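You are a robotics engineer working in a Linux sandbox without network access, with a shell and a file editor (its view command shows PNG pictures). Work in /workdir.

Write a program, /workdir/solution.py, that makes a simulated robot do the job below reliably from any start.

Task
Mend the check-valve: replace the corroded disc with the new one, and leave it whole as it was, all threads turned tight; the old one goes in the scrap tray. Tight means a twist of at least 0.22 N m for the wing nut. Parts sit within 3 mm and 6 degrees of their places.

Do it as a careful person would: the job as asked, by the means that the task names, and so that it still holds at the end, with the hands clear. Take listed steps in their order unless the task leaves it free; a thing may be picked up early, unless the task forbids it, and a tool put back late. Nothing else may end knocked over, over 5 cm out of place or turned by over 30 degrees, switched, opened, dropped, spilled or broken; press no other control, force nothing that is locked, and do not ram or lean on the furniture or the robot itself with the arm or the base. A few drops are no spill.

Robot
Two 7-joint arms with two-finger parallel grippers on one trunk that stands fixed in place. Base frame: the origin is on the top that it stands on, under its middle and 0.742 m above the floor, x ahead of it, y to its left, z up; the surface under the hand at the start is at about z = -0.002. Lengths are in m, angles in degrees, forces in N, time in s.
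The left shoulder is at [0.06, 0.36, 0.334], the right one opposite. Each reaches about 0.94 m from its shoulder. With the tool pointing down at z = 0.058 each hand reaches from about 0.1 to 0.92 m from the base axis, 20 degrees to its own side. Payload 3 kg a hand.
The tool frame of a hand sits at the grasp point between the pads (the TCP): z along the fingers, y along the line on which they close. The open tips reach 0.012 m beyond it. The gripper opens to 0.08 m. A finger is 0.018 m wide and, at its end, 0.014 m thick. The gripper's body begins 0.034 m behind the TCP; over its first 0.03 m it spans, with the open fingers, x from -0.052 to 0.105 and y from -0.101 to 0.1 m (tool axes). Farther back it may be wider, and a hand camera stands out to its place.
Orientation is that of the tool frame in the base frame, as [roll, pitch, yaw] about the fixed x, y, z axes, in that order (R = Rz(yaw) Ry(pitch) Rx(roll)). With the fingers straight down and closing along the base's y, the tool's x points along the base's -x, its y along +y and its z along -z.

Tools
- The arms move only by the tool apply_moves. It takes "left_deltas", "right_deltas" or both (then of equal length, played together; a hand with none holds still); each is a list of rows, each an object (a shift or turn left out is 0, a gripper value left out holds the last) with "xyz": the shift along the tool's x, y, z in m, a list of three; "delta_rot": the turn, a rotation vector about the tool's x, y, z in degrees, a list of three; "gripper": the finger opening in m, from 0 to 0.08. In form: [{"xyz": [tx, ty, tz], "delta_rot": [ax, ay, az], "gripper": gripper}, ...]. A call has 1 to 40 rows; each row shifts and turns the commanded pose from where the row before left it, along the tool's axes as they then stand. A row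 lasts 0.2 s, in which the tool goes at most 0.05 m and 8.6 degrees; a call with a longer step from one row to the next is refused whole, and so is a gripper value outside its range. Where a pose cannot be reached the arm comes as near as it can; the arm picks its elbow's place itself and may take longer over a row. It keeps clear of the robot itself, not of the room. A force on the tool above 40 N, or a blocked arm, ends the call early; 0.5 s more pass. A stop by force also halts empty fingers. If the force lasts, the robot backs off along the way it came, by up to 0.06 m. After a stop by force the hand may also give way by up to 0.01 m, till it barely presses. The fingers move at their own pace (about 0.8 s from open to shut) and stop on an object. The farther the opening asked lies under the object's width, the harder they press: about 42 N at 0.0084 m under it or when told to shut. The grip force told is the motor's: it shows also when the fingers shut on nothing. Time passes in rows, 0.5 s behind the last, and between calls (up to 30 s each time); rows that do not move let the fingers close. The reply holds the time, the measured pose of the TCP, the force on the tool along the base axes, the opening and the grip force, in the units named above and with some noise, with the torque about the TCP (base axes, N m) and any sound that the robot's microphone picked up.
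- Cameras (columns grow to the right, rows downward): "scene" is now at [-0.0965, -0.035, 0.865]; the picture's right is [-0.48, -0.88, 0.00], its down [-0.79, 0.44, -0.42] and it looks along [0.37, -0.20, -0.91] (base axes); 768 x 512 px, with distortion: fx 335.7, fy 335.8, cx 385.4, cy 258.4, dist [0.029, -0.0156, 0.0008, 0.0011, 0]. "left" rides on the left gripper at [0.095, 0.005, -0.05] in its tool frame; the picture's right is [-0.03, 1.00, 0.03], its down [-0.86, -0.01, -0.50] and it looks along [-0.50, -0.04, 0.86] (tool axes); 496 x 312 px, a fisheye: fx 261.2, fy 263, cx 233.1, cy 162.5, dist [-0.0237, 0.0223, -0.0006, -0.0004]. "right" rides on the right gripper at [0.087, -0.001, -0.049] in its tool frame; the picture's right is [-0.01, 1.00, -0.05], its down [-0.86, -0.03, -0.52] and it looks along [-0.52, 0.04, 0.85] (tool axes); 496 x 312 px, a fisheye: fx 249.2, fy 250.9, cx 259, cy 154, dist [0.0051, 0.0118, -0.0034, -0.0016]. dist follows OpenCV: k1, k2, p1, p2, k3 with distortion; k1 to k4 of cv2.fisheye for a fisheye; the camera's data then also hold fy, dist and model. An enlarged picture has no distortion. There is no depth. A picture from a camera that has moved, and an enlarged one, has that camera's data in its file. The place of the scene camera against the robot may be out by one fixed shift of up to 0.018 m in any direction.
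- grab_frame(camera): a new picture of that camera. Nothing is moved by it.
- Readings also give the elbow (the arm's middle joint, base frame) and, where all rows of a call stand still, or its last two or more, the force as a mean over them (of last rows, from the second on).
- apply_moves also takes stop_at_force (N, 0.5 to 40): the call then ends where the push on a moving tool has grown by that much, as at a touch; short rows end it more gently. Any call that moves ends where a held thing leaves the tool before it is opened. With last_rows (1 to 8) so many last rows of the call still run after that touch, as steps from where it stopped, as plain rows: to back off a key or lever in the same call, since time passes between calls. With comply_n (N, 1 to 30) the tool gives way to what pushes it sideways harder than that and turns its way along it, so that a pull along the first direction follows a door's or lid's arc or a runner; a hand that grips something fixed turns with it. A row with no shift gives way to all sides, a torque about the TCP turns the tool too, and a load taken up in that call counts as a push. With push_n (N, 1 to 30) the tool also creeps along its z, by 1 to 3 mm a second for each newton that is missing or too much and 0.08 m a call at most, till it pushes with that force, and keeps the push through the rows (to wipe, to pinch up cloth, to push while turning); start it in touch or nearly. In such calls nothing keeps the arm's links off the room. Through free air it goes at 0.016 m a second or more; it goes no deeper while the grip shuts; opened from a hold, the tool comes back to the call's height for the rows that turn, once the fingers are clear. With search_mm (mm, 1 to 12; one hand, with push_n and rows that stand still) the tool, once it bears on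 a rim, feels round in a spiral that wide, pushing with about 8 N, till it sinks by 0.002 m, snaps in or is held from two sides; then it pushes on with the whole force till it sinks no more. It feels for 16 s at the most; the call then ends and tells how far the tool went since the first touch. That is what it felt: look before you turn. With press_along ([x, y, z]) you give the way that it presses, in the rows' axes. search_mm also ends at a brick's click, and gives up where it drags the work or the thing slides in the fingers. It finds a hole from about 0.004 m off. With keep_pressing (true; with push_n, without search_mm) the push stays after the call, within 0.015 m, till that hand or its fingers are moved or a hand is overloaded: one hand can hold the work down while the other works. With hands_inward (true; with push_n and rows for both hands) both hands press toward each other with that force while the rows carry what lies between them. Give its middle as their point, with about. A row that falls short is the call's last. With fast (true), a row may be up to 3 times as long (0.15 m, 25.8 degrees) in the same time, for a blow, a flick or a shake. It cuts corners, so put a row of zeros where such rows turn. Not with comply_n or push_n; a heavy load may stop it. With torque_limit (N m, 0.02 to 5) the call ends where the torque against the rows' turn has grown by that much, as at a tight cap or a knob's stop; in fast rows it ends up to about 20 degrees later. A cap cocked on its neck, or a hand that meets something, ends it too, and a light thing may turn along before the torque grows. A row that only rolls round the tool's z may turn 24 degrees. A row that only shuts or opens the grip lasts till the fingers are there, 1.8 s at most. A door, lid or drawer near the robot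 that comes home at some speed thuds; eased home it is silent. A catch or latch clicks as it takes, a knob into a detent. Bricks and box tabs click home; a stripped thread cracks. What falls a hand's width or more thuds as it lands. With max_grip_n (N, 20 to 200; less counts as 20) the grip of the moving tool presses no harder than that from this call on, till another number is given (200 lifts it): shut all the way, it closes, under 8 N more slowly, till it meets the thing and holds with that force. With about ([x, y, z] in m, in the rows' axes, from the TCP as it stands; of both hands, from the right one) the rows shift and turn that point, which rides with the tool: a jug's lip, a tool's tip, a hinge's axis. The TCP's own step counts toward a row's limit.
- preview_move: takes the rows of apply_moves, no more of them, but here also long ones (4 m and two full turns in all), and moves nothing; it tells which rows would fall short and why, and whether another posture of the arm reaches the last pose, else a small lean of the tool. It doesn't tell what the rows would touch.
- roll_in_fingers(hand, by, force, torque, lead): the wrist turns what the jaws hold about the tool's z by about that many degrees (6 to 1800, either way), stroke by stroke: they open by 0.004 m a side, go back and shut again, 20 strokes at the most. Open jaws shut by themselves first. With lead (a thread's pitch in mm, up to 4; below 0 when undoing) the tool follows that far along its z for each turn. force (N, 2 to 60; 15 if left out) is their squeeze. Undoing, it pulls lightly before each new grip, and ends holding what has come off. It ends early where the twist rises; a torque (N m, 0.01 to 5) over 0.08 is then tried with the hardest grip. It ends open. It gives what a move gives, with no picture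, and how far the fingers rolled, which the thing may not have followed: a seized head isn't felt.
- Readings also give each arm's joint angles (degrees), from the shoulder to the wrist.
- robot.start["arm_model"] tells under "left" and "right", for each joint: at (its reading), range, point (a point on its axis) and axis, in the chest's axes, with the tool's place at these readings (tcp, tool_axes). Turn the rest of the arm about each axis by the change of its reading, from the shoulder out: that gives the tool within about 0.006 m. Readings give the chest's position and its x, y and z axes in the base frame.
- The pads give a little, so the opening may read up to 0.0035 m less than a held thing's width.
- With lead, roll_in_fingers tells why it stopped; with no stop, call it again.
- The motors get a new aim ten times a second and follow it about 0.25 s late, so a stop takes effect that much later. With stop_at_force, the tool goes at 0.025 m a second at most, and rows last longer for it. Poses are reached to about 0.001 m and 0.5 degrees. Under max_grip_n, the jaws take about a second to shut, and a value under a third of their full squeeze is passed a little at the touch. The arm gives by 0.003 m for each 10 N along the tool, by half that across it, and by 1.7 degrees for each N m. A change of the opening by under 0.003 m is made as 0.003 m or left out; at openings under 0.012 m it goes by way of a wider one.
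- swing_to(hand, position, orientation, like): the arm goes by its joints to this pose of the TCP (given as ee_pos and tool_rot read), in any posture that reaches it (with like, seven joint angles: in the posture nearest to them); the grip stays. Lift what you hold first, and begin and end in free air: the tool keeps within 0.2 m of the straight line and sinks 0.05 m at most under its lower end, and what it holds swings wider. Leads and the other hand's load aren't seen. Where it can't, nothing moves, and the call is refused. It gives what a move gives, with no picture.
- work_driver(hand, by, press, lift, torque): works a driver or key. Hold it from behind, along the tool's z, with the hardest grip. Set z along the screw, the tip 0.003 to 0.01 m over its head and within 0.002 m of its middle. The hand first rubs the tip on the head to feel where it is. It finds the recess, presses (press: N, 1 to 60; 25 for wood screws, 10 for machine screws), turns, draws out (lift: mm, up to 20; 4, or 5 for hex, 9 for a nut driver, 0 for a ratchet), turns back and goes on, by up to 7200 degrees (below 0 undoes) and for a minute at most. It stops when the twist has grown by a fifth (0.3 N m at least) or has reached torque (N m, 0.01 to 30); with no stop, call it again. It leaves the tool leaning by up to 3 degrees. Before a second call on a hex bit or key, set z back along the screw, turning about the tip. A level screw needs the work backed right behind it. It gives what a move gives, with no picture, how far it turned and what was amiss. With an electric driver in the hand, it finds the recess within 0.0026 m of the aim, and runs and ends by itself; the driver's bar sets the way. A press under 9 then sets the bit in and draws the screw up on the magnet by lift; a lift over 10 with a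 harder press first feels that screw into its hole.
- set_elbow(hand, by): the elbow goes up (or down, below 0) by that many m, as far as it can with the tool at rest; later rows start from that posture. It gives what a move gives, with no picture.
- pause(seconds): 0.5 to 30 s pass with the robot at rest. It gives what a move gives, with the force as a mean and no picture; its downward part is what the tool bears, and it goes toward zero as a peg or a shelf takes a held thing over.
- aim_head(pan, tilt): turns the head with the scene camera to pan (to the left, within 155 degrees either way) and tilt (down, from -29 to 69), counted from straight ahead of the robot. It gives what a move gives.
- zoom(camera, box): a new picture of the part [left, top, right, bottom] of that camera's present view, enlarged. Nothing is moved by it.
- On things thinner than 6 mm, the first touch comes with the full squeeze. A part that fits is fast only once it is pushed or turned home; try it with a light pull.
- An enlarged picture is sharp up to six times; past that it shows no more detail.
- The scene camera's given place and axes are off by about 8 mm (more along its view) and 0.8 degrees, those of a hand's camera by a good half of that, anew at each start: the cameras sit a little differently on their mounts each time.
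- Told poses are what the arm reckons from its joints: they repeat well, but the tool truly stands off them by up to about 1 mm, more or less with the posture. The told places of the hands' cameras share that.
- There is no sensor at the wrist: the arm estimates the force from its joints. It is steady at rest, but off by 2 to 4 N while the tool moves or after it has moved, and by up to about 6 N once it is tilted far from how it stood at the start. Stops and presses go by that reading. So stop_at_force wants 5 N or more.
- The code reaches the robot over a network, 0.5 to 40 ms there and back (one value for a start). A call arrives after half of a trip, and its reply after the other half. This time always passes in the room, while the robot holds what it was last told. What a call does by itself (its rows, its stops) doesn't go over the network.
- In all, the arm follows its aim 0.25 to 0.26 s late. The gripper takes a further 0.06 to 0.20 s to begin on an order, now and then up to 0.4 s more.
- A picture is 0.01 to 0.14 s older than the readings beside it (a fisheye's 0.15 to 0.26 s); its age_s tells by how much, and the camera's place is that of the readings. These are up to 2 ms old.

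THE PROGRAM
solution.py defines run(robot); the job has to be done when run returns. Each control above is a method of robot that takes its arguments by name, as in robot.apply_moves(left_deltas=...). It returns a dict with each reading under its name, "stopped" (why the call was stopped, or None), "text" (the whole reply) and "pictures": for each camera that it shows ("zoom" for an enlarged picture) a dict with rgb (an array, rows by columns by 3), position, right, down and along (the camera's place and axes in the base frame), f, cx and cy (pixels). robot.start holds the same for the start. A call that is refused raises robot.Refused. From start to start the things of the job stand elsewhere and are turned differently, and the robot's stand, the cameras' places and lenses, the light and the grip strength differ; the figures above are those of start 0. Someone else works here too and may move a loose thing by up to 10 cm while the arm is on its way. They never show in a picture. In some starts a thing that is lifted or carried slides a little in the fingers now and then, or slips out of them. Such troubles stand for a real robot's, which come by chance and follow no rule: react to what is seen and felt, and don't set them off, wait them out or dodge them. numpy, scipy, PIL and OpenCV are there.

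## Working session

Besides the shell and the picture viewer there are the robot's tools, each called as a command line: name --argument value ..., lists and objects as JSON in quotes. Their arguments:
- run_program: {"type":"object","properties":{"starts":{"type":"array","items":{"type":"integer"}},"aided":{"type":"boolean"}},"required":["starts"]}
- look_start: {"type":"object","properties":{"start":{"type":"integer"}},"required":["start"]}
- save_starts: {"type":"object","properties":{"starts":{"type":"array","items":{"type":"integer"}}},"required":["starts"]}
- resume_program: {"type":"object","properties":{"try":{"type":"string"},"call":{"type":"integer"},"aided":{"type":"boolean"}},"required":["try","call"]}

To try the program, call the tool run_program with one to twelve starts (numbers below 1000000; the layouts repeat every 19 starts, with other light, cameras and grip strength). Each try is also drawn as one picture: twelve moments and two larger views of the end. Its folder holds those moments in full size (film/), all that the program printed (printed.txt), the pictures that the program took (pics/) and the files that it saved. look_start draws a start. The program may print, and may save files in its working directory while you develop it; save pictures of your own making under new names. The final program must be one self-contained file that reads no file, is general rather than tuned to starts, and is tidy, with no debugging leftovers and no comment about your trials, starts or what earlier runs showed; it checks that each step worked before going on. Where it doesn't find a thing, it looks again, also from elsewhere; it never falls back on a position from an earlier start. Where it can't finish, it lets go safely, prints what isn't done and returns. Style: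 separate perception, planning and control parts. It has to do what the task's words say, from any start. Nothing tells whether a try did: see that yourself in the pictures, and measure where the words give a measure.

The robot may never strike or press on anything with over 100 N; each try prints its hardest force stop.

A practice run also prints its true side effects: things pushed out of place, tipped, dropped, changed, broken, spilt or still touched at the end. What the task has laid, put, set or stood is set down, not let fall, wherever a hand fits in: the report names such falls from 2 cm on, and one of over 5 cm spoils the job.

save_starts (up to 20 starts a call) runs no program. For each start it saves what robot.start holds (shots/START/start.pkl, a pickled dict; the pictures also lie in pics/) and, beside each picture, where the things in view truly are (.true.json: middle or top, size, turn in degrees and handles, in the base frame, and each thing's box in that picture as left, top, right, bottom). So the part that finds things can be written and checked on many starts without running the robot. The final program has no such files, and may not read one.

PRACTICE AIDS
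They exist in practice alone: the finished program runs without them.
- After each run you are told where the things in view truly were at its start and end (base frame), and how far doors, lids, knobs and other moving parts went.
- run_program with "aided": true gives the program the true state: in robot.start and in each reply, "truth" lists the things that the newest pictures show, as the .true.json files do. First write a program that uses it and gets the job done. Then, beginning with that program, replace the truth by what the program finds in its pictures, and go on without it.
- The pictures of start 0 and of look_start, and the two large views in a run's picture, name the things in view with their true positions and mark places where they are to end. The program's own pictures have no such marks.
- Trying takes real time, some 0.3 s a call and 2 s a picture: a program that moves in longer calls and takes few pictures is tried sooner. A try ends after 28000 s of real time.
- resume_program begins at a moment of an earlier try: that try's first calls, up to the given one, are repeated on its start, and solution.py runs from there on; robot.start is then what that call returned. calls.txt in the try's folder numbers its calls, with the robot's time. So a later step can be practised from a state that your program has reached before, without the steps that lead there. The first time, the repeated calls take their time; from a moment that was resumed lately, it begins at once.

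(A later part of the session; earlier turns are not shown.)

```bash
cd /workdir && cat src/b_models.py && cat src/c_vision.py
```

```text
from a_geometry import *
# ---------------------------------------------------------------------------
# Models. Lengths are in mm at size 1; each origin is the middle of the foot.
# ---------------------------------------------------------------------------

STUD_X = 56.3
DISC_SEAT, BONNET_SEAT, NUT_SEAT = 27.6, 68.4, 80.7
THREAD_LENGTH = 8.2
PITCH = 1.25 * MM
FINGER_TIP = 12 * MM


def lozenge(low, high):
    ends = [lathe((12.5, low), (12.5, high), x=x) for x in (-STUD_X, STUD_X)]
    return np.vstack([lathe((35, low), (35, high))] + ends)


def pipe(radius, start, end):
    return lathe((radius, start), (radius, end))[:, ::-1] + [0, 0, 33.9]


def bonnet_solids(z):
    return [lathe((23.5, z), (25, z + 6.5)), lozenge(z + 6.1, z + 12.1),
            lathe((14.5, z + 12.1), (14.5, z + 41), (11.6, z + 43.9))]


def wing(side):
    outline = [(6, 2.2), (11.7, 3.9), (17.5, 12.8), (17.5, 20.4), (14.6, 22.4), (9.7, 20.4), (5.7, 10.3)]
    return np.array([(side * x, y, z) for x, z in outline for y in (-2.2, 2.2)])


def tray_shape(length, width):
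    x, y, wall, height = length / 2, width / 2, 5 * MM, (0, TRAY_HEIGHT)
    walls = [block((s * x, s * (x - wall)), (-y, y), height) for s in (-1, 1)]
    walls += [block((-x, x), (s * y, s * (y - wall)), height) for s in (-1, 1)]
    return Shape(walls + [block((-x, x), (-y, y), (0, TRAY_FLOOR))], scale=1, spacing=8 * MM)


def leaflet_shape(width):
    """A card tent whose near foot runs along y."""
    corners = [(x, y, z) for x, z in ((0, 0), (0.1, 0.28), (0.2, 0)) for y in (-width / 2, width / 2)]
    return Shape([corners], scale=1, spacing=0.02)


BODY_SOLIDS = [block((-80.7, 80.7), (-48.6, 48.6), (0, 6.5)), lathe((34.6, 7.5), (34.6, 67.4)),
               lozenge(66.4, 73.9), pipe(17.5, -86.5, 86.5), pipe(32.7, 85.6, 94.1), pipe(32.7, -94.1, -85.6)]
BODY_SOLIDS += [lathe((3.9, 73.9), (3.9, 90.9), (2.1, 95.2), x=x, corners=16) for x in (-STUD_X, STUD_X)]
BODY = Shape(BODY_SOLIDS, [(ring(25.8, 74.4), Z), (ring(34, 74.4), Z)], spacing=4 * MM)
CLOSED_VALVE = Shape(BODY_SOLIDS + bonnet_solids(BONNET_SEAT)[1:], spacing=4 * MM)
BONNET = Shape(bonnet_solids(0), [(ring(4.8, 12.1, x=x, corners=16), Z) for x in (-STUD_X, STUD_X)])
NUT = Shape([lathe((8.25, 0.2), (8.25, 10.3)), wing(-1), wing(1)], [(ring(4.3, 10.3, corners=20), Z)],
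            spacing=1.3 * MM)
DISC = Shape([lathe((15.5, 0), (21, 13.4)), lathe((23.2, 13.2), (23.2, 18.1), (21.9, 19.8)),
              lathe((6.75, 19), (6.75, 66), (3.9, 71.8), corners=20)], spacing=2 * MM)
TRAY_HEIGHT, TRAY_FLOOR = 30 * MM, 4 * MM

FINGER = Shape([block((-9.5, 9.5), (0, 14.5), (-6, 12)),
                np.vstack([block((-9.5, 9.5), (8, 15), [-5]), block((-10.5, 10.5), (12, 27), (-20, -36))])],
               spacing=5 * MM)
PALM = Shape([np.vstack([block((-30, 30), (-102, 102), (-34, -125)), block((-52, 40), (-40, 40), (-34, -125))]),
              block((66, 114), (-26, 26), (-34, -85)), block((30, 100), (-15, 15), (-60, -130)),
              lathe((62, -120), (62, -295), corners=12)], spacing=15 * MM)
ARM_BASE = Shape([lathe((85, 0), (85, 420), corners=12)], spacing=40 * MM)
MAST = Shape([lathe((50, 0), (50, 900), corners=12)], spacing=40 * MM)


def hand_things(tool, opening):
    """The two fingers and the rest of the hand."""
    fingers = [Thing(FINGER, tool @ turn([0, 0, a]) @ Pose([0, opening / 2, 0])) for a in (0, 180)]
    return fingers + [Thing(PALM, tool)]


class Part(Thing):
    """A loose part of the valve; seat is its pose in the whole valve, pose None where it is not known."""

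    def __init__(self, name, shape, colour, valve, seat):
        self.name, self.colour = name, colour
        self.seat = valve.pose @ Pose(np.array(seat) * MM * valve.size)
        super().__init__(shape, self.seat, valve.size)


class World:
    """What is known about the bench."""

    def __init__(self):
        self.valve = self.leaflet = self.tray = None
        self.parts = []
        self.clutter = np.zeros((0, 3))
        self.bare = np.zeros((0, 3))

    @property
    def table(self):
        return self.valve.pose.p[2] if self.valve else 0.0

    def things(self, *without):
        known = [self.valve, self.leaflet, self.tray] + self.parts
        return [t for t in known if t is not None and t.pose is not None and t not in without]
from b_models import *
# ---------------------------------------------------------------------------
# Perception: pictures, and shapes fitted to their edges
# ---------------------------------------------------------------------------

CONTRAST_AXES = np.array([[0.33, 0.33, 0.33], [1, -1, 0], [0.35, 0.35, -0.7]], np.float32)


def told_pose(picture):
    axes = np.stack([picture["right"], picture["down"], picture["along"]], 1)
    return Pose(picture["position"], Rotation.from_matrix(axes).as_matrix())


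class Camera:
    """A camera's lens, its seat on the tool, and how far it truly stands off its told pose."""

    def __init__(self, picture, tool=Pose()):
        self.mount = tool.inverse() @ told_pose(picture)
        self.error = Pose()
        self.calibrated = False
        self.f, self.centre = picture["f"], np.array([picture["cx"], picture["cy"]])
        self.fisheye = picture.get("model") == "fisheye"
        self.size = np.array(picture["rgb"].shape[1::-1])

    def box_round(self, point, radius, tool=Pose()):
        """The part of the camera's view that holds a ball round the point."""
        v = (tool @ self.mount @ self.error).inverse()(point)
        off_axis = min(np.arctan2(np.hypot(v[0], v[1]), v[2]), 1.2)
        middle = self.centre + self.f * unit(v[:2]) * (off_axis if self.fisheye else np.tan(off_axis))
        half = np.clip(self.f * np.arctan(radius / np.linalg.norm(v)), 42, 215)
        middle = np.clip(middle, 10, self.size - 10)
        return [int(c) for c in (*np.maximum(middle - half, 0), *np.minimum(middle + half, self.size))]


def gradients(rgb, blur):
    channels = np.log(cv2.GaussianBlur(rgb.astype(np.float32), (0, 0), blur) + 15) @ CONTRAST_AXES.T
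    return cv2.Sobel(channels, -1, 1, 0) / 8, cv2.Sobel(channels, -1, 0, 1) / 8


def edge_strength(gx, gy, nx, ny):
    """How much more the colour changes across an edge with this normal than along it."""
    across, along = gx * nx + gy * ny, gx * ny - gy * nx
    return np.maximum(np.linalg.norm(across, axis=-1) - 1.5 * np.linalg.norm(along, axis=-1), 0)


def belief(strength, half=0.025):
    return strength ** 2 / (strength ** 2 + half ** 2)


class View:
    """An enlarged (undistorted) picture; fingers are the hand's own, which stand in its way."""

    def __init__(self, picture, camera, fingers=()):
        self.rgb, self.camera, self.fingers = np.ascontiguousarray(picture["rgb"]), camera, list(fingers)
        self.told = told_pose(picture)
        self.f, self.centre = picture["f"], np.array([picture["cx"], picture["cy"]])
        self.size = np.array(self.rgb.shape[1::-1])
        self.gradients = gradients(self.rgb, 1.1)

    @property
    def pose(self):
        return self.told @ self.camera.error

    def project(self, points):
        v = self.pose.inverse()(points)
        return v[..., :2] / np.maximum(v[..., 2:], 1e-3) * self.f + self.centre

    def ray(self, pixels):
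        v = (np.asarray(pixels, float) - self.centre) / self.f
        return unit(np.concatenate([v, np.ones_like(v[..., :1])], -1) @ self.pose.R.T)

    def on_level(self, pixels, z):
        ray = self.ray(pixels)
        return self.pose.p + ray * (z - self.pose.p[2]) / np.minimum(ray[..., 2:], -0.05)

    def pixel_size(self, points):
        return np.maximum(self.pose.inverse()(points)[..., 2], 0.02) / self.f

    def shows(self, points, others=()):
        pixels = self.project(points)
        shown = np.all((pixels > 3) & (pixels < self.size - 4), axis=1)
        for other in (*self.fingers, *others):
            shown &= ~other.hides(points, self.pose.p)
        return shown

    def sample(self, image, points):
        columns, rows = np.clip(self.project(points).round(), 0, self.size - 1).astype(int).T
        return image[rows, columns]

    def silhouette(self, things):
        mask = np.zeros(self.rgb.shape[:2], np.uint8)
        for thing in things:
            for solid in thing.shape.solids:
                pixels = np.clip(self.project(thing.placed(solid)), -9999, 9999).round().astype(np.int32)
                cv2.fillConvexPoly(mask, cv2.convexHull(pixels), 1)
        return mask > 0

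    def colours(self):
        """Masks of the colours that tell the things apart."""
        smooth = cv2.GaussianBlur(self.rgb.astype(np.float32), (0, 0), 1.2)
        hue, saturation, value = cv2.split(cv2.cvtColor(smooth, cv2.COLOR_RGB2HSV))
        hue, lit = wrap(hue - 120) + 120, value > 12
        table = lit & (hue > 72) & (hue < 185) & (saturation > 0.08)
        table_value = np.median(value[table]) if table.any() else 80
        return {"red": lit & (hue > -35) & (hue < 26) & (saturation > 0.3),
                "brass": lit & (hue > 22) & (hue < 68) & (saturation > 0.38),
                "yellow": lit & (hue > 24) & (hue < 60) & (saturation > 0.55),
                "green": lit & (hue > 85) & (hue < 190) & (saturation > 0.2),
                "white": ~table & (saturation < 0.36) & (value > 0.9 * table_value),
                "table": table}


class Edges:
    """A thing's visible edge points, each matched to the nearest clear edge of a picture."""

    def __init__(self, view, thing, others, reach):
        seen, _ = thing.shape.edges_seen_from(thing.local(view.pose.p))
        shown = view.shows(thing.placed(thing.shape.points[seen]), others)
        seen = seen[shown]
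        self.view, self.points = view, thing.shape.points[seen]
        self.planes, self.weights, self.support, self.extent = np.zeros((0, 3)), np.zeros(0), 0.0, 0.0
        if len(seen) == 0:
            return
        points = thing.placed(self.points)
        pixels, size = view.project(points), view.pixel_size(points)
        along = view.project(points + 0.1 * MM * thing.shape.tangents[seen] @ thing.pose.R.T) - pixels
        lengths = np.linalg.norm(along, axis=1) * size / (0.1 * MM)
        across = unit(along)[:, ::-1] * [1, -1]
        width = np.maximum(reach / size, 1.0)
        count = int(np.clip(2.5 * np.median(width), 3, 40))
        steps = np.arange(-count, count + 1)
        probes = (pixels[:, None] + across[:, None] * steps[:, None]).astype(np.float32)
        gx, gy = (cv2.remap(g, probes, None, cv2.INTER_LINEAR) for g in view.gradients)
        strength = edge_strength(gx, gy, across[:, None, :1], across[:, None, 1:])
        before, here, after = strength[:, :-2], strength[:, 1:-1], strength[:, 2:]
        peaks = belief(here) * ((here > before) & (here >= after))
        merit = peaks * np.exp(-0.5 * (steps[1:-1] / width[:, None]) ** 2)
        best = np.arange(len(seen)), merit.argmax(1)
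        fine = 0.5 * (before - after)[best] / np.minimum((before + after - 2 * here)[best], -1e-9)
        found = pixels + across * (steps[1:-1][best[1]] + np.clip(fine, -0.5, 0.5))[:, None]
        self.planes = unit(np.c_[across * view.f, np.sum(across * (view.centre - found), 1)])
        self.weights = peaks[best] * lengths
        self.support = float(merit[best] @ lengths)
        self.extent = float(max(lengths.sum(), 0.25 * len(shown)))


def support(views, thing, others=()):
    """The share of the thing's edges that the pictures bear out."""
    edges = [Edges(view, thing, others, 0.5 * MM) for view in views]
    return sum(e.support for e in edges) / (sum(e.extent for e in edges) + 1e-9)


def adjust(thing, edges, freedom, reach, axes=np.eye(3)):
    """Moves the thing a step towards the matched edges.

    freedom holds the spreads of its shift (m) and turn (degrees) in the given axes and,
    optionally, of its size and of the shift and turn of the camera, which is corrected in place.
    """
    spread = np.zeros(13)
    spread[:len(freedom)] = freedom
    rows, misses = [], []
    for e in edges:
        eye, points = e.view.pose, thing.placed(e.points)
        normals, arms, rays = e.planes @ eye.R.T, points - thing.pose.p, points - eye.p
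        misses.append(np.sum(normals * rays, 1))
        rows.append(np.c_[normals @ axes, np.radians(np.cross(arms, normals)) @ axes, np.sum(normals * arms, 1),
                          -e.planes, -np.radians(np.cross(rays, normals)) @ eye.R])
    rows, misses = np.vstack(rows) * spread, np.concatenate(misses)
    trust, step = np.concatenate([e.weights for e in edges]) / MM ** 2, np.zeros(13)
    for _ in range(6):
        weights = trust / (1 + ((misses + rows @ step) / (0.6 * reach)) ** 2)
        step = -np.linalg.solve(rows.T @ (rows * weights[:, None]) + np.eye(13), rows.T @ (weights * misses))
    step *= spread
    camera = edges[0].view.camera
    camera.error = camera.error @ Pose(step[7:10]) @ turn(step[10:])
    pose = thing.pose.shifted(axes @ step[:3]).turned(axes @ step[3:6])
    return Thing(thing.shape, pose, thing.size * (1 + step[6]))


def fit(views, thing, others, freedom, reach=2 * MM, axes=np.eye(3)):
    """The thing drawn onto the pictures' edges from about reach away."""
    for r in np.geomspace(reach, 0.4 * MM, 7):
        thing = adjust(thing, [Edges(view, thing, others, r) for view in views], freedom, r, axes)
    return thing


def best_fit(views, guesses, others, freedom, reach=2 * MM, axes=np.eye(3)):
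    """The best of the fits that start from the guesses, and its support."""
    fits = [fit(views, guess, others, freedom, reach, axes) for guess in guesses]
    return max(((f, support(views, f, others)) for f in fits), key=lambda pair: pair[1], default=(None, 0.0))


def sweep(view, guesses, colour, others, span, keep):
    """Slides each guess level over the picture, up to span away; gives the best placed ones first."""
    middle = guesses[0].middle
    cell = max(guesses[0].radius / 45, 0.55 * MM, float(view.pixel_size(middle)))
    shrink = float(view.pixel_size(middle)) / cell
    gx, gy = gradients(cv2.resize(view.rgb, None, fx=shrink, fy=shrink, interpolation=cv2.INTER_AREA), 0.7)
    maps = [belief(edge_strength(gx, gy, np.cos(a), np.sin(a)), 0.04) for a in np.arange(12) * np.pi / 12]
    maps = [cv2.GaussianBlur(cv2.dilate(m.astype(np.float32), np.ones((2, 2))), (0, 0), 1.0) for m in maps]
    maps.append(cv2.resize(view.colours[colour].astype(np.float32), maps[0].shape[::-1],
                           interpolation=cv2.INTER_AREA))
    pad = int(span / cell) + 1
    windows = np.lib.stride_tricks.sliding_window_view(
        np.pad(maps, ((0, 0), (pad, pad + 1), (pad, pad + 1))), (2 * pad + 1, 2 * pad + 1), axis=(1, 2))
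    ranked = []
    for guess in guesses:
        seen, _ = guess.shape.edges_seen_from(guess.local(view.pose.p))
        seen = seen[::len(seen) // 150 + 1]
        shown = seen[view.shows(guess.placed(guess.shape.points[seen]), others)]
        if len(shown) < 0.25 * len(seen):
            continue
        points = guess.placed(guess.shape.points[shown])
        pixels = view.project(points)
        along = view.project(points + 0.1 * MM * guess.shape.tangents[shown] @ guess.pose.R.T) - pixels
        normal = np.round(np.arctan2(-along[:, 0], along[:, 1]) * 12 / np.pi).astype(int) % 12
        columns, rows = (pixels * shrink).astype(int).T
        lengths = np.linalg.norm(along, axis=1)
        merit = np.tensordot(lengths / lengths.sum(), windows[normal, rows, columns], 1)
        merit += 0.4 * windows[-1, rows, columns].mean(0)
        shift = (np.array(np.unravel_index(merit.argmax(), merit.shape))[::-1] - pad) / shrink
        place = view.on_level(view.project(guess.middle) + shift, guess.middle[2])
        ranked.append((merit.max(), guess.at(guess.pose.shifted(place - guess.middle))))
    return [guess for _, guess in sorted(ranked, key=lambda pair: -pair[0])[:keep]]


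def grown(mask, pixels):
    """The mask widened, or narrowed where pixels is below zero."""
    disk = cv2.getStructuringElement(cv2.MORPH_ELLIPSE, (2 * int(abs(pixels)) + 1,) * 2)
    return (cv2.dilate if pixels > 0 else cv2.erode)(mask.astype(np.uint8), disk) > 0


def patches(view, mask, z, least, most):
    """Connected patches of the mask with an area (m^2, at height z) in the range: (mask, middle), largest first."""
    count, labels, stats, centres = cv2.connectedComponentsWithStats(mask.astype(np.uint8))
    middles = view.on_level(centres, z)
    areas = stats[:, cv2.CC_STAT_AREA] * view.pixel_size(middles) ** 2
    return [(labels == i, middles[i]) for i in np.argsort(-areas) if i > 0 and least < areas[i] < most]
```

```bash
cd /workdir && cat dev/base.py dev/mont.py tab.py; cat solution.py | head -80
```

```text
import numpy as np, cv2, pickle
from scipy.spatial.transform import Rotation as Rot

def down(yaw, lean=0.0):
    """tool pointing down, tool x at base heading yaw(deg); lean about tool y"""
    return (Rot.from_euler('xyz',[180,0,yaw],degrees=True)*Rot.from_euler('y',lean,degrees=True)).as_matrix()

def project(pic, P):
    P=np.atleast_2d(P)-pic['position']
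    c=np.stack([P@pic['right'],P@pic['down'],P@pic['along']],1)
    x,y=c[:,0]/c[:,2],c[:,1]/c[:,2]
    m=pic.get('model'); d=pic.get('dist')
    if m=='fisheye':
        r=np.hypot(x,y)+1e-12; t=np.arctan(r); td=t*(1+d[0]*t**2+d[1]*t**4+d[2]*t**6+d[3]*t**8); x,y=x*td/r,y*td/r
    elif m=='radial':
        r2=x*x+y*y; k=1+d[0]*r2+d[1]*r2**2+d[4]*r2**3
        x,y=x*k+2*d[2]*x*y+d[3]*(r2+2*x*x), y*k+d[2]*(r2+2*y*y)+2*d[3]*x*y
    return np.stack([pic['f']*x+pic['cx'],pic.get('fy',pic['f'])*y+pic['cy']],1)

class Arm:
    def __init__(s,robot,hand='right'):
        s.r=robot; s.h=hand; s.last=robot.start
    @property
    def p(s): return np.array(s.last[s.h+'_ee_pos'])
    @property
    def R(s): return Rot.from_euler('xyz',s.last[s.h+'_tool_rot'],degrees=True).as_matrix()
    def rows(s,p,R,step=0.04,grip=None):
        p0,R0=s.p,s.R
        rv=Rot.from_matrix(R0.T@R).as_rotvec(degrees=True)
        n=int(max(1,np.ceil(np.linalg.norm(p-p0)/step),np.ceil(np.linalg.norm(rv)/8.3)))
        rows=[];Rc=R0
        for i in range(n):
            row={'xyz':(Rc.T@(p-p0)/n).tolist(),'delta_rot':(rv/n).tolist()}
            if grip is not None: row['gripper']=grip
            rows.append(row); Rc=Rc@Rot.from_rotvec(rv/n,degrees=True).as_matrix()
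        return rows
    def play(s,rows,**k):
        for i in range(0,len(rows),40):
            s.last=s.r.apply_moves(**{s.h+'_deltas':rows[i:i+40]},**k)
            if s.last['stopped']: print('STOPPED',s.last['stopped']); break
        return s.last
    def go(s,p,R=None,step=0.04,grip=None,**k):
        return s.play(s.rows(np.array(p,float),s.R if R is None else R,step,grip),**k)
    def grip(s,w,**k): return s.play([{'gripper':w}],**k)
    def show(s,tag=''):
        l=s.last;h=s.h
        print(tag,l['clock'],l[h+'_ee_pos'],l[h+'_tool_rot'],'F',l[h+'_ft_force'],'T',l[h+'_torque'],'w',l[h+'_gripper_width'],l[h+'_grip_force'],l['stopped'])
def zoom_at(robot,cam,pic,P,half,aspect=1.5):
    u,v=project(pic,P)[0]
    H,W=pic['rgb'].shape[:2]
    u=np.clip(u,half*aspect,W-half*aspect);v=np.clip(v,half,H-half)
    return robot.zoom(camera=cam,box=[int(u-half*aspect),int(v-half),int(u+half*aspect),int(v+half)])
def things(rep,name):
    t=rep['truth']
    if isinstance(t,dict): t=t['things']
    return [x for x in t if x['name']==name and 'centre' in x]
def nut(rep,P):
    n=min(things(rep,'wing nut'),key=lambda t:np.linalg.norm(np.array(t['centre'])-P)); return n['centre'],n['yaw'],n['tilt'],n['foot_top_z']
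def extra(rep): return [l for l in rep['text'].split('\n') if not l.startswith(("left_","right_","right joints","left joints",'chest','head','clock'))]
def sh(a,tag):
    l=a.last;h=a.h
    print(tag,l[h+'_ee_pos'],l[h+'_tool_rot'][2],'F',l[h+'_ft_force'],'T',l[h+'_torque'][2],'w',l[h+'_gripper_width'],*nut(l,a.p),*extra(l))
def view_pose(a,P,yaw,lean,dist):
    """tool pose that puts P on the camera axis at dist"""
    R=down(yaw,lean); c=np.array([0.09,0,-0.05])+dist*np.array([-0.5,0,0.866])
    return np.array(P)-R@c,R
def goyaw(a,p,yaw,lean=0,**k):
    mid=70 if a.h=='left' else 235
    y0=np.degrees(np.arctan2(a.R[1,1],a.R[0,1]))+90; y0=(y0-mid+180)%360+mid-180
    if abs(yaw-y0)>150: a.go((a.p+p)/2,down((yaw+y0)/2,lean))
    return a.go(p,down(yaw,lean),**k)
def unscrew(a,n):
    N=np.array(n['centre']); foot=n['foot_top_z'][0]
    lo=40 if a.h=='left' else 100
    yaw=(n['yaw']-lo)%180+lo
    goyaw(a,np.array([N[0],N[1],0.15]),yaw,grip=0.03)
    z=foot+0.0135
    for k in range(14):
        a.go([N[0],N[1],z+0.025],down(yaw));a.go([N[0],N[1],z],down(yaw),step=0.01)
        by=lo+180-yaw; m=int(np.ceil(by/8.5))
        a.play([{'gripper':0},{'xyz':[0,0,-0.001]}]+[{'delta_rot':[0,0,-by/m],'xyz':[0,0,-by/m/360*0.00125]}]*m+[{'xyz':[0,0,-0.002]}]); sh(a,'stroke')
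        if a.p[2]>z+0.0025: break
        c,y,_,ft=nut(a.last,a.p)
        z=ft[0]+0.0135
        yaw=(y-lo+40)%180+lo-40
        a.play([{'xyz':[0,0,0.003]},{'gripper':0.03},{'xyz':[0,0,-0.025]},{}]+[{'delta_rot':[0,0,22.5]}]*8)
    print(a.last[a.h+'_joint angles'])
    a.go(a.p+[0,0,0.03],step=0.01)
def putdown(a,xy,z):
    a.go([xy[0],xy[1],a.p[2]]); a.go([xy[0],xy[1],z+0.004],step=0.02); a.go([xy[0],xy[1],z-0.004],step=0.001,stop_at_force=5); sh(a,'put')
    a.grip(a.last[a.h+'_gripper_width']+0.02); a.go([xy[0],xy[1],0.15])
SHOTS=[]
def shoot(a,P,half,tag):
    """zoom of hand camera around P (half = px of native picture); P None: native"""
    st=a.r.start; pic=dict(st['pictures'][a.h]) if a.h in st['pictures'] else None
    if not hasattr(a,'mount'):
        a.last=a.r.pause(seconds=0.5); pic=a.r.grab_frame(camera=a.h)['pictures'][a.h]
        a.mount=(pic,a.R.T@(pic['position']-a.p),{k:a.R.T@pic[k] for k in('right','down','along')})
    pic=dict(a.mount[0]); pic['position']=a.p+a.R@a.mount[1]; pic.update({k:a.R@v for k,v in a.mount[2].items()})
    if P is None: r=a.r.grab_frame(camera=a.h); q=r['pictures'][a.h]; box=None
    else:
        u,v=project(pic,P)[0]
        box=[int(max(0,u-half)),int(max(0,v-half)),int(min(496,u+half)),int(min(312,v+half))]
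        r=a.r.zoom(camera=a.h,box=box); q=r['pictures']['zoom']
    SHOTS.append(dict(tag=tag,hand=a.h,pic=q,p=a.p,R=a.R,w=a.last[a.h+'_gripper_width'],truth=r.get('truth'),box=box))
def dump():
    pickle.dump(SHOTS,open('shots.pkl','wb'))
import sys,cv2,numpy as np
def mont(ims,cols,out,scale=1.0):
    ims=[cv2.imread(i) if isinstance(i,str) else i for i in ims]
    if scale!=1: ims=[cv2.resize(i,None,fx=scale,fy=scale,interpolation=cv2.INTER_AREA if scale<1 else cv2.INTER_CUBIC) for i in ims]
    h=max(i.shape[0] for i in ims);w=max(i.shape[1] for i in ims)
    rows=(len(ims)+cols-1)//cols
    M=np.zeros((rows*h,cols*w,3),np.uint8)
    for k,i in enumerate(ims):
        if i.ndim==2: i=cv2.cvtColor(i,cv2.COLOR_GRAY2BGR)
        M[k//cols*h:k//cols*h+i.shape[0],k%cols*w:k%cols*w+i.shape[1]]=i
    cv2.imwrite(out,M)
if __name__=='__main__': mont(sys.argv[3:],int(sys.argv[1]),'/workdir/pics/v.png',float(sys.argv[2]))
import pickle,json,sys,glob,os,numpy as np
def truth(s):
    seen={};
    for c in ['scene','right','left']:
        for t in json.load(open(f'/workdir/shots/{s}/pics/000_{c}.true.json'))['things']:
            if 'top' in t: continue
            l=seen.setdefault(t['name'],[])
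            if all(x['centre']!=t['centre'] for x in l): l.append(t)
    return seen
if __name__=='__main__':
  for s in sorted((int(x) for x in os.listdir('shots')),key=lambda s:(s%19,s)):
    T=truth(s); o=f'{s:3d}'
    for n in ['wing nut','new disc','scrap tray']:
        for t in T.get(n,[]):
            x,y,_=t['centre']; o+=f' |{n[0]} {x:.2f},{y:.2f} R{np.hypot(x-.06,y+.36):.2f} L{np.hypot(x-.06,y-.36):.2f}'
    print(o, T['valve bonnet'][0]['size'][0],T['valve bonnet'][0]['yaw'])
import numpy as np, cv2, pickle
from scipy.spatial.transform import Rotation as Rot

def down(yaw, lean=0.0):
    """tool pointing down, tool x at base heading yaw(deg); lean about tool y"""
    return (Rot.from_euler('xyz',[180,0,yaw],degrees=True)*Rot.from_euler('y',lean,degrees=True)).as_matrix()

def project(pic, P):
    P=np.atleast_2d(P)-pic['position']
    c=np.stack([P@pic['right'],P@pic['down'],P@pic['along']],1)
    x,y=c[:,0]/c[:,2],c[:,1]/c[:,2]
    m=pic.get('model'); d=pic.get('dist')
    if m=='fisheye':
        r=np.hypot(x,y)+1e-12; t=np.arctan(r); td=t*(1+d[0]*t**2+d[1]*t**4+d[2]*t**6+d[3]*t**8); x,y=x*td/r,y*td/r
    elif m=='radial':
        r2=x*x+y*y; k=1+d[0]*r2+d[1]*r2**2+d[4]*r2**3
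        x,y=x*k+2*d[2]*x*y+d[3]*(r2+2*x*x), y*k+d[2]*(r2+2*y*y)+2*d[3]*x*y
    return np.stack([pic['f']*x+pic['cx'],pic.get('fy',pic['f'])*y+pic['cy']],1)

class Arm:
    def __init__(s,robot,hand='right'):
        s.r=robot; s.h=hand; s.last=robot.start
    @property
    def p(s): return np.array(s.last[s.h+'_ee_pos'])
    @property
    def R(s): return Rot.from_euler('xyz',s.last[s.h+'_tool_rot'],degrees=True).as_matrix()
    def rows(s,p,R,step=0.04,grip=None):
        p0,R0=s.p,s.R
        rv=Rot.from_matrix(R0.T@R).as_rotvec(degrees=True)
        n=int(max(1,np.ceil(np.linalg.norm(p-p0)/step),np.ceil(np.linalg.norm(rv)/8.3)))
        rows=[];Rc=R0
        for i in range(n):
            row={'xyz':(Rc.T@(p-p0)/n).tolist(),'delta_rot':(rv/n).tolist()}
            if grip is not None: row['gripper']=grip
            rows.append(row); Rc=Rc@Rot.from_rotvec(rv/n,degrees=True).as_matrix()
        return rows
    def play(s,rows,**k):
        for i in range(0,len(rows),40):
            s.last=s.r.apply_moves(**{s.h+'_deltas':rows[i:i+40]},**k)
            if s.last['stopped']: print('STOPPED',s.last['stopped']); break
        return s.last
    def go(s,p,R=None,step=0.04,grip=None,**k):
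        return s.play(s.rows(np.array(p,float),s.R if R is None else R,step,grip),**k)
    def grip(s,w,**k): return s.play([{'gripper':w}],**k)
    def show(s,tag=''):
        l=s.last;h=s.h
        print(tag,l['clock'],l[h+'_ee_pos'],l[h+'_tool_rot'],'F',l[h+'_ft_force'],'T',l[h+'_torque'],'w',l[h+'_gripper_width'],l[h+'_grip_force'],l['stopped'])
def zoom_at(robot,cam,pic,P,half,aspect=1.5):
    u,v=project(pic,P)[0]
    H,W=pic['rgb'].shape[:2]
    u=np.clip(u,half*aspect,W-half*aspect);v=np.clip(v,half,H-half)
    return robot.zoom(camera=cam,box=[int(u-half*aspect),int(v-half),int(u+half*aspect),int(v+half)])
def things(rep,name):
    t=rep['truth']
    if isinstance(t,dict): t=t['things']
    return [x for x in t if x['name']==name and 'centre' in x]
def nut(rep,P):
    n=min(things(rep,'wing nut'),key=lambda t:np.linalg.norm(np.array(t['centre'])-P)); return n['centre'],n['yaw'],n['tilt'],n['foot_top_z']
def extra(rep): return [l for l in rep['text'].split('\n') if not l.startswith(("left_","right_","right joints","left joints",'chest','head','clock'))]
def sh(a,tag):
    l=a.last;h=a.h
    print(tag,l[h+'_ee_pos'],l[h+'_tool_rot'][2],'F',l[h+'_ft_force'],'T',l[h+'_torque'][2],'w',l[h+'_gripper_width'],*nut(l,a.p),*extra(l))
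def view_pose(a,P,yaw,lean,dist):
    """tool pose that puts P on the camera axis at dist"""
    R=down(yaw,lean); c=np.array([0.09,0,-0.05])+dist*np.array([-0.5,0,0.866])
    return np.array(P)-R@c,R
def goyaw(a,p,yaw,lean=0,**k):
    mid=70 if a.h=='left' else 235
    y0=np.degrees(np.arctan2(a.R[1,1],a.R[0,1]))+90; y0=(y0-mid+180)%360+mid-180
    if abs(yaw-y0)>150: a.go((a.p+p)/2,down((yaw+y0)/2,lean))
    return a.go(p,down(yaw,lean),**k)
def unscrew(a,n):
    N=np.array(n['centre']); foot=n['foot_top_z'][0]
    lo=40 if a.h=='left' else 100
    yaw=(n['yaw']-lo)%180+lo
    goyaw(a,np.array([N[0],N[1],0.15]),yaw,grip=0.03)
    z=foot+0.0135
    for k in range(14):
        a.go([N[0],N[1],z+0.025],down(yaw));a.go([N[0],N[1],z],down(yaw),step=0.01)
        by=lo+180-yaw; m=int(np.ceil(by/8.5))
```

View /workdir/start0/pics/000_scene.png

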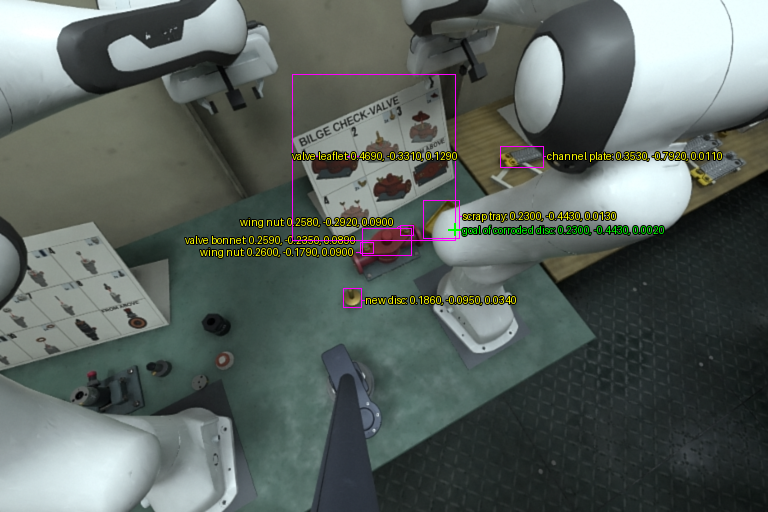

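```bash
cd /workdir && python3 dev/mont.py 3 0.66 $(for s in 1 4 7 11 12 15 16 17 22; do echo shots/$s/pics/000_scene.png; done); cat dev/vis.py; cat dev/t4.py; python3 tab.py | head -40
```

```text
import sys,pickle; sys.path[:0]=['/workdir/src','/workdir/dev']
from a_geometry import *
from mont import mont
class V:
    def __init__(s,shot,off=np.zeros(6)):
        p=shot['pic']; s.rgb=p['rgb']; s.f=p['f']; s.c=np.array([p['cx'],p['cy']]); s.tool=Pose(shot['p'],shot['R']); s.w=shot['w']
        A=np.stack([p['right'],p['down'],p['along']],1)
        s.pose=Pose(p['position']+shot['R']@off[:3],A@Rotation.from_rotvec(off[3:]).as_matrix())
        L=np.log(s.rgb.astype(np.float32)+15); F=L@np.array([[.33,.33,.33],[1,-1,0],[.35,.35,-.7]],np.float32).T
        F=cv2.GaussianBlur(F,(0,0),1.0); s.gx=cv2.Sobel(F,-1,1,0)/8; s.gy=cv2.Sobel(F,-1,0,1)/8
    def project(s,P):
        c=s.pose.inverse()(P); return c[...,:2]/c[...,2:]*s.f+s.c
    def plane(s,pose,xr,yr,res):
        g=np.stack(np.meshgrid(np.arange(*xr,res),np.arange(*yr,res)),-1); uv=s.project(pose(np.concatenate([g,0*g[...,:1]],-1))).astype(np.float32)
        return cv2.remap(s.rgb,uv,None,cv2.INTER_CUBIC)
def bright(im): return (255*(im/255.)**0.6).astype(np.uint8)
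def draw(v,items,k=1):
    im=cv2.resize(bright(v.rgb[:,:,::-1]),None,fx=k,fy=k,interpolation=cv2.INTER_CUBIC)
    for sh,pose in items:
        i,o=sh.edges_seen_from(pose.inverse()(v.pose.p))
        for (x,y),oo in zip((v.project(pose(sh.points[i]))+.5)*k-.5,o):
            if abs(x)<5000 and abs(y)<5000: cv2.circle(im,(int(round(x)),int(round(y))),1 if k>1 else 0,(0,255,255) if oo else (255,255,0),-1)
    return im
def grid(im,xr,yr,res,step):
    im=np.ascontiguousarray(bright(im)[:,:,::-1]); o=im.copy()
    for x in np.arange(np.ceil(xr[0]/step)*step,xr[1],step):
        u=int(round((x-xr[0])/res)); cv2.line(o,(u,0),(u,9999),(255,255,255)); cv2.putText(im,f'{x*1e3:.0f}',(u+1,10),0,.35,(255,255,0))
    for y in np.arange(np.ceil(yr[0]/step)*step,yr[1],step):
        u=int(round((y-yr[0])/res)); cv2.line(o,(0,u),(9999,u),(255,255,255)); cv2.putText(im,f'{y*1e3:.0f}',(1,u-1),0,.35,(255,255,0))
    return cv2.addWeighted(im,.8,o,.2,0)
import sys,pickle; sys.path[:0]=['/workdir/src','/workdir/dev','/workdir']
from c_vision import *
from tab import truth
for s in range(39):
    d=pickle.load(open(f'/workdir/shots/{s}/start.pkl','rb')); p=d['pictures']['scene']; v=View(p,Camera(p)); T=truth(s)
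    hsv=cv2.cvtColor(cv2.GaussianBlur(v.rgb.astype(np.float32),(0,0),1),cv2.COLOR_RGB2HSV); hsv[...,0]=wrap(hsv[...,0]-120)+120
    def m(n,f=.25):
        b=T[n][0]['box']; cx,cy=(b[0]+b[2])/2,(b[1]+b[3])/2; w,h=(b[2]-b[0])*f/2+1,(b[3]-b[1])*f/2+1
        return np.median(hsv[int(cy-h):int(cy+h),int(cx-w):int(cx+w)].reshape(-1,3),0)
    tb=np.median(v.sample(hsv,block(np.arange(.12,.4,.02),np.arange(-.1,.1,.02),[0])),0)
    b=T['valve leaflet'][0]['box']; L=hsv[(b[1]+b[3])//2:(b[1]+b[3])//2+30,(b[0]+b[2])//2-30:(b[0]+b[2])//2+30].reshape(-1,3); L=np.median(L[L[:,2]>np.percentile(L[:,2],70)],0)
    print(s,*[f'{n} {x[0]:.0f} {x[1]:.2f} {x[2]:.0f} |' for n,x in (('tab',tb),('bon',m('valve bonnet')),('disc',m('new disc',.5)),('leaf',L))],end='\n' if s%2 else '    ')
  0 |w 0.26,-0.18 R0.27 L0.57 |w 0.26,-0.29 R0.21 L0.68 |n 0.19,-0.10 R0.29 L0.47 |s 0.23,-0.44 R0.19 L0.82 0.138 -91.0
 19 |w 0.26,-0.18 R0.27 L0.57 |w 0.26,-0.29 R0.21 L0.68 |n 0.19,-0.10 R0.29 L0.47 |s 0.23,-0.44 R0.19 L0.82 0.138 -91.0
 38 |w 0.26,-0.18 R0.27 L0.57 |w 0.26,-0.29 R0.21 L0.68 |n 0.19,-0.10 R0.29 L0.47 |s 0.23,-0.44 R0.19 L0.82 0.138 -91.0
  1 |w 0.36,-0.22 R0.33 L0.65 |w 0.34,-0.33 R0.29 L0.75 |n 0.44,-0.29 R0.39 L0.75 |s 0.28,-0.45 R0.23 L0.83 0.139 -97.0
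 20 |w 0.36,-0.22 R0.33 L0.65 |w 0.34,-0.33 R0.29 L0.75 |n 0.44,-0.29 R0.39 L0.75 |s 0.28,-0.45 R0.23 L0.83 0.139 -97.0
  2 |w 0.31,-0.25 R0.28 L0.66 |w 0.32,-0.36 R0.26 L0.76 |n 0.36,-0.16 R0.36 L0.60 |s 0.30,-0.48 R0.27 L0.87 0.134 -87.0
 21 |w 0.31,-0.25 R0.28 L0.66 |w 0.32,-0.36 R0.26 L0.76 |n 0.36,-0.16 R0.36 L0.60 |s 0.30,-0.48 R0.27 L0.87 0.134 -87.0
  3 |w 0.32,-0.20 R0.30 L0.62 |w 0.32,-0.31 R0.27 L0.72 |n 0.39,-0.11 R0.41 L0.58 |s 0.27,-0.42 R0.22 L0.81 0.134 -88.0
 22 |w 0.32,-0.20 R0.30 L0.62 |w 0.32,-0.31 R0.27 L0.72 |n 0.39,-0.11 R0.41 L0.58 |s 0.27,-0.42 R0.22 L0.81 0.134 -88.0
  4 |w 0.36,-0.29 R0.31 L0.72 |w 0.36,-0.41 R0.30 L0.82 |n 0.35,-0.17 R0.34 L0.61 |s 0.38,-0.57 R0.39 L0.98 0.135 -95.0
 23 |w 0.36,-0.29 R0.31 L0.72 |w 0.36,-0.41 R0.30 L0.82 |n 0.35,-0.17 R0.34 L0.61 |s 0.38,-0.57 R0.39 L0.98 0.135 -95.0
  5 |w 0.36,-0.21 R0.33 L0.64 |w 0.36,-0.32 R0.31 L0.74 |n 0.35,-0.10 R0.39 L0.54 |s 0.33,-0.48 R0.29 L0.88 0.136 -86.0
 24 |w 0.36,-0.21 R0.33 L0.64 |w 0.36,-0.32 R0.31 L0.74 |n 0.35,-0.10 R0.39 L0.54 |s 0.33,-0.48 R0.29 L0.88 0.136 -86.0
  6 |w 0.34,-0.18 R0.33 L0.61 |w 0.35,-0.29 R0.30 L0.72 |n 0.27,-0.07 R0.36 L0.48 |s 0.26,-0.45 R0.22 L0.83 0.135 -83.0
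 25 |w 0.34,-0.18 R0.33 L0.61 |w 0.35,-0.29 R0.30 L0.72 |n 0.27,-0.07 R0.36 L0.48 |s 0.26,-0.45 R0.22 L0.83 0.135 -83.0
  7 |w 0.37,-0.14 R0.38 L0.59 |w 0.38,-0.26 R0.34 L0.70 |n 0.18,-0.20 R0.20 L0.57 |s 0.35,-0.44 R0.30 L0.85 0.139 -84.0
 26 |w 0.37,-0.14 R0.38 L0.59 |w 0.38,-0.26 R0.34 L0.70 |n 0.18,-0.20 R0.20 L0.57 |s 0.35,-0.44 R0.30 L0.85 0.139 -84.0
  8 |w 0.37,-0.14 R0.38 L0.59 |w 0.38,-0.25 R0.33 L0.69 |n 0.26,-0.15 R0.30 L0.55 |s 0.33,-0.42 R0.28 L0.82 0.134 -86.0
 27 |w 0.37,-0.14 R0.38 L0.59 |w 0.38,-0.25 R0.33 L0.69 |n 0.26,-0.15 R0.30 L0.55 |s 0.33,-0.42 R0.28 L0.82 0.134 -86.0
  9 |w 0.40,-0.17 R0.39 L0.63 |w 0.41,-0.28 R0.36 L0.73 |n 0.41,-0.09 R0.44 L0.57 |s 0.36,-0.44 R0.31 L0.85 0.138 -85.0
 28 |w 0.40,-0.17 R0.39 L0.63 |w 0.41,-0.28 R0.36 L0.73 |n 0.41,-0.09 R0.44 L0.57 |s 0.36,-0.44 R0.31 L0.85 0.138 -85.0
 10 |w 0.35,-0.23 R0.32 L0.65 |w 0.34,-0.34 R0.28 L0.75 |n 0.24,-0.17 R0.26 L0.56 |s 0.25,-0.47 R0.22 L0.85 0.139 -95.0
 29 |w 0.35,-0.23 R0.32 L0.65 |w 0.34,-0.34 R0.28 L0.75 |n 0.24,-0.17 R0.26 L0.56 |s 0.25,-0.47 R0.22 L0.85 0.139 -95.0
 11 |w 0.36,-0.24 R0.32 L0.67 |w 0.35,-0.35 R0.29 L0.77 |n 0.48,-0.26 R0.44 L0.75 |s 0.36,-0.52 R0.34 L0.93 0.141 -96.0
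 30 |w 0.36,-0.24 R0.32 L0.67 |w 0.35,-0.35 R0.29 L0.77 |n 0.48,-0.26 R0.44 L0.75 |s 0.36,-0.52 R0.34 L0.93 0.141 -96.0
 12 |w 0.35,-0.23 R0.32 L0.65 |w 0.36,-0.34 R0.30 L0.76 |n 0.17,-0.20 R0.19 L0.57 |s 0.26,-0.52 R0.25 L0.90 0.136 -85.0
 31 |w 0.35,-0.23 R0.32 L0.65 |w 0.36,-0.34 R0.30 L0.76 |n 0.17,-0.20 R0.19 L0.57 |s 0.26,-0.52 R0.25 L0.90 0.136 -85.0
 13 |w 0.39,-0.19 R0.37 L0.64 |w 0.39,-0.31 R0.33 L0.74 |n 0.24,-0.17 R0.26 L0.56 |s 0.36,-0.43 R0.31 L0.84 0.138 -90.0
 32 |w 0.39,-0.19 R0.37 L0.64 |w 0.39,-0.31 R0.33 L0.74 |n 0.24,-0.17 R0.26 L0.56 |s 0.36,-0.43 R0.31 L0.84 0.138 -90.0
 14 |w 0.37,-0.18 R0.35 L0.63 |w 0.37,-0.29 R0.32 L0.72 |n 0.45,-0.18 R0.43 L0.67 |s 0.31,-0.41 R0.26 L0.82 0.132 -89.0
 33 |w 0.37,-0.18 R0.35 L0.63 |w 0.37,-0.29 R0.32 L0.72 |n 0.45,-0.18 R0.43 L0.67 |s 0.31,-0.41 R0.26 L0.82 0.132 -89.0
 15 |w 0.36,-0.14 R0.37 L0.59 |w 0.37,-0.26 R0.33 L0.69 |n 0.17,-0.07 R0.31 L0.45 |s 0.38,-0.44 R0.33 L0.86 0.137 -84.0
 34 |w 0.36,-0.14 R0.37 L0.59 |w 0.37,-0.26 R0.33 L0.69 |n 0.17,-0.07 R0.31 L0.45 |s 0.38,-0.44 R0.33 L0.86 0.137 -84.0
 16 |w 0.37,-0.27 R0.32 L0.70 |w 0.38,-0.39 R0.32 L0.81 |n 0.39,-0.12 R0.41 L0.58 |s 0.34,-0.52 R0.33 L0.92 0.141 -86.0
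 35 |w 0.37,-0.27 R0.32 L0.70 |w 0.38,-0.39 R0.32 L0.81 |n 0.39,-0.12 R0.41 L0.58 |s 0.34,-0.52 R0.33 L0.92 0.141 -86.0
 17 |w 0.36,-0.21 R0.34 L0.65 |w 0.35,-0.32 R0.30 L0.74 |n 0.42,-0.28 R0.37 L0.74 |s 0.29,-0.43 R0.24 L0.82 0.131 -95.0
 36 |w 0.36,-0.21 R0.34 L0.65 |w 0.35,-0.32 R0.30 L0.74 |n 0.42,-0.28 R0.37 L0.74 |s 0.29,-0.43 R0.24 L0.82 0.131 -95.0
 18 |w 0.38,-0.13 R0.39 L0.58 |w 0.39,-0.24 R0.35 L0.69 |n 0.22,-0.05 R0.35 L0.44 |s 0.44,-0.35 R0.38 L0.80 0.142 -85.0
 37 |w 0.38,-0.13 R0.39 L0.58 |w 0.39,-0.24 R0.35 L0.69 |n 0.22,-0.05 R0.35 L0.44 |s 0.44,-0.35 R0.38 L0.80 0.142 -85.0
```

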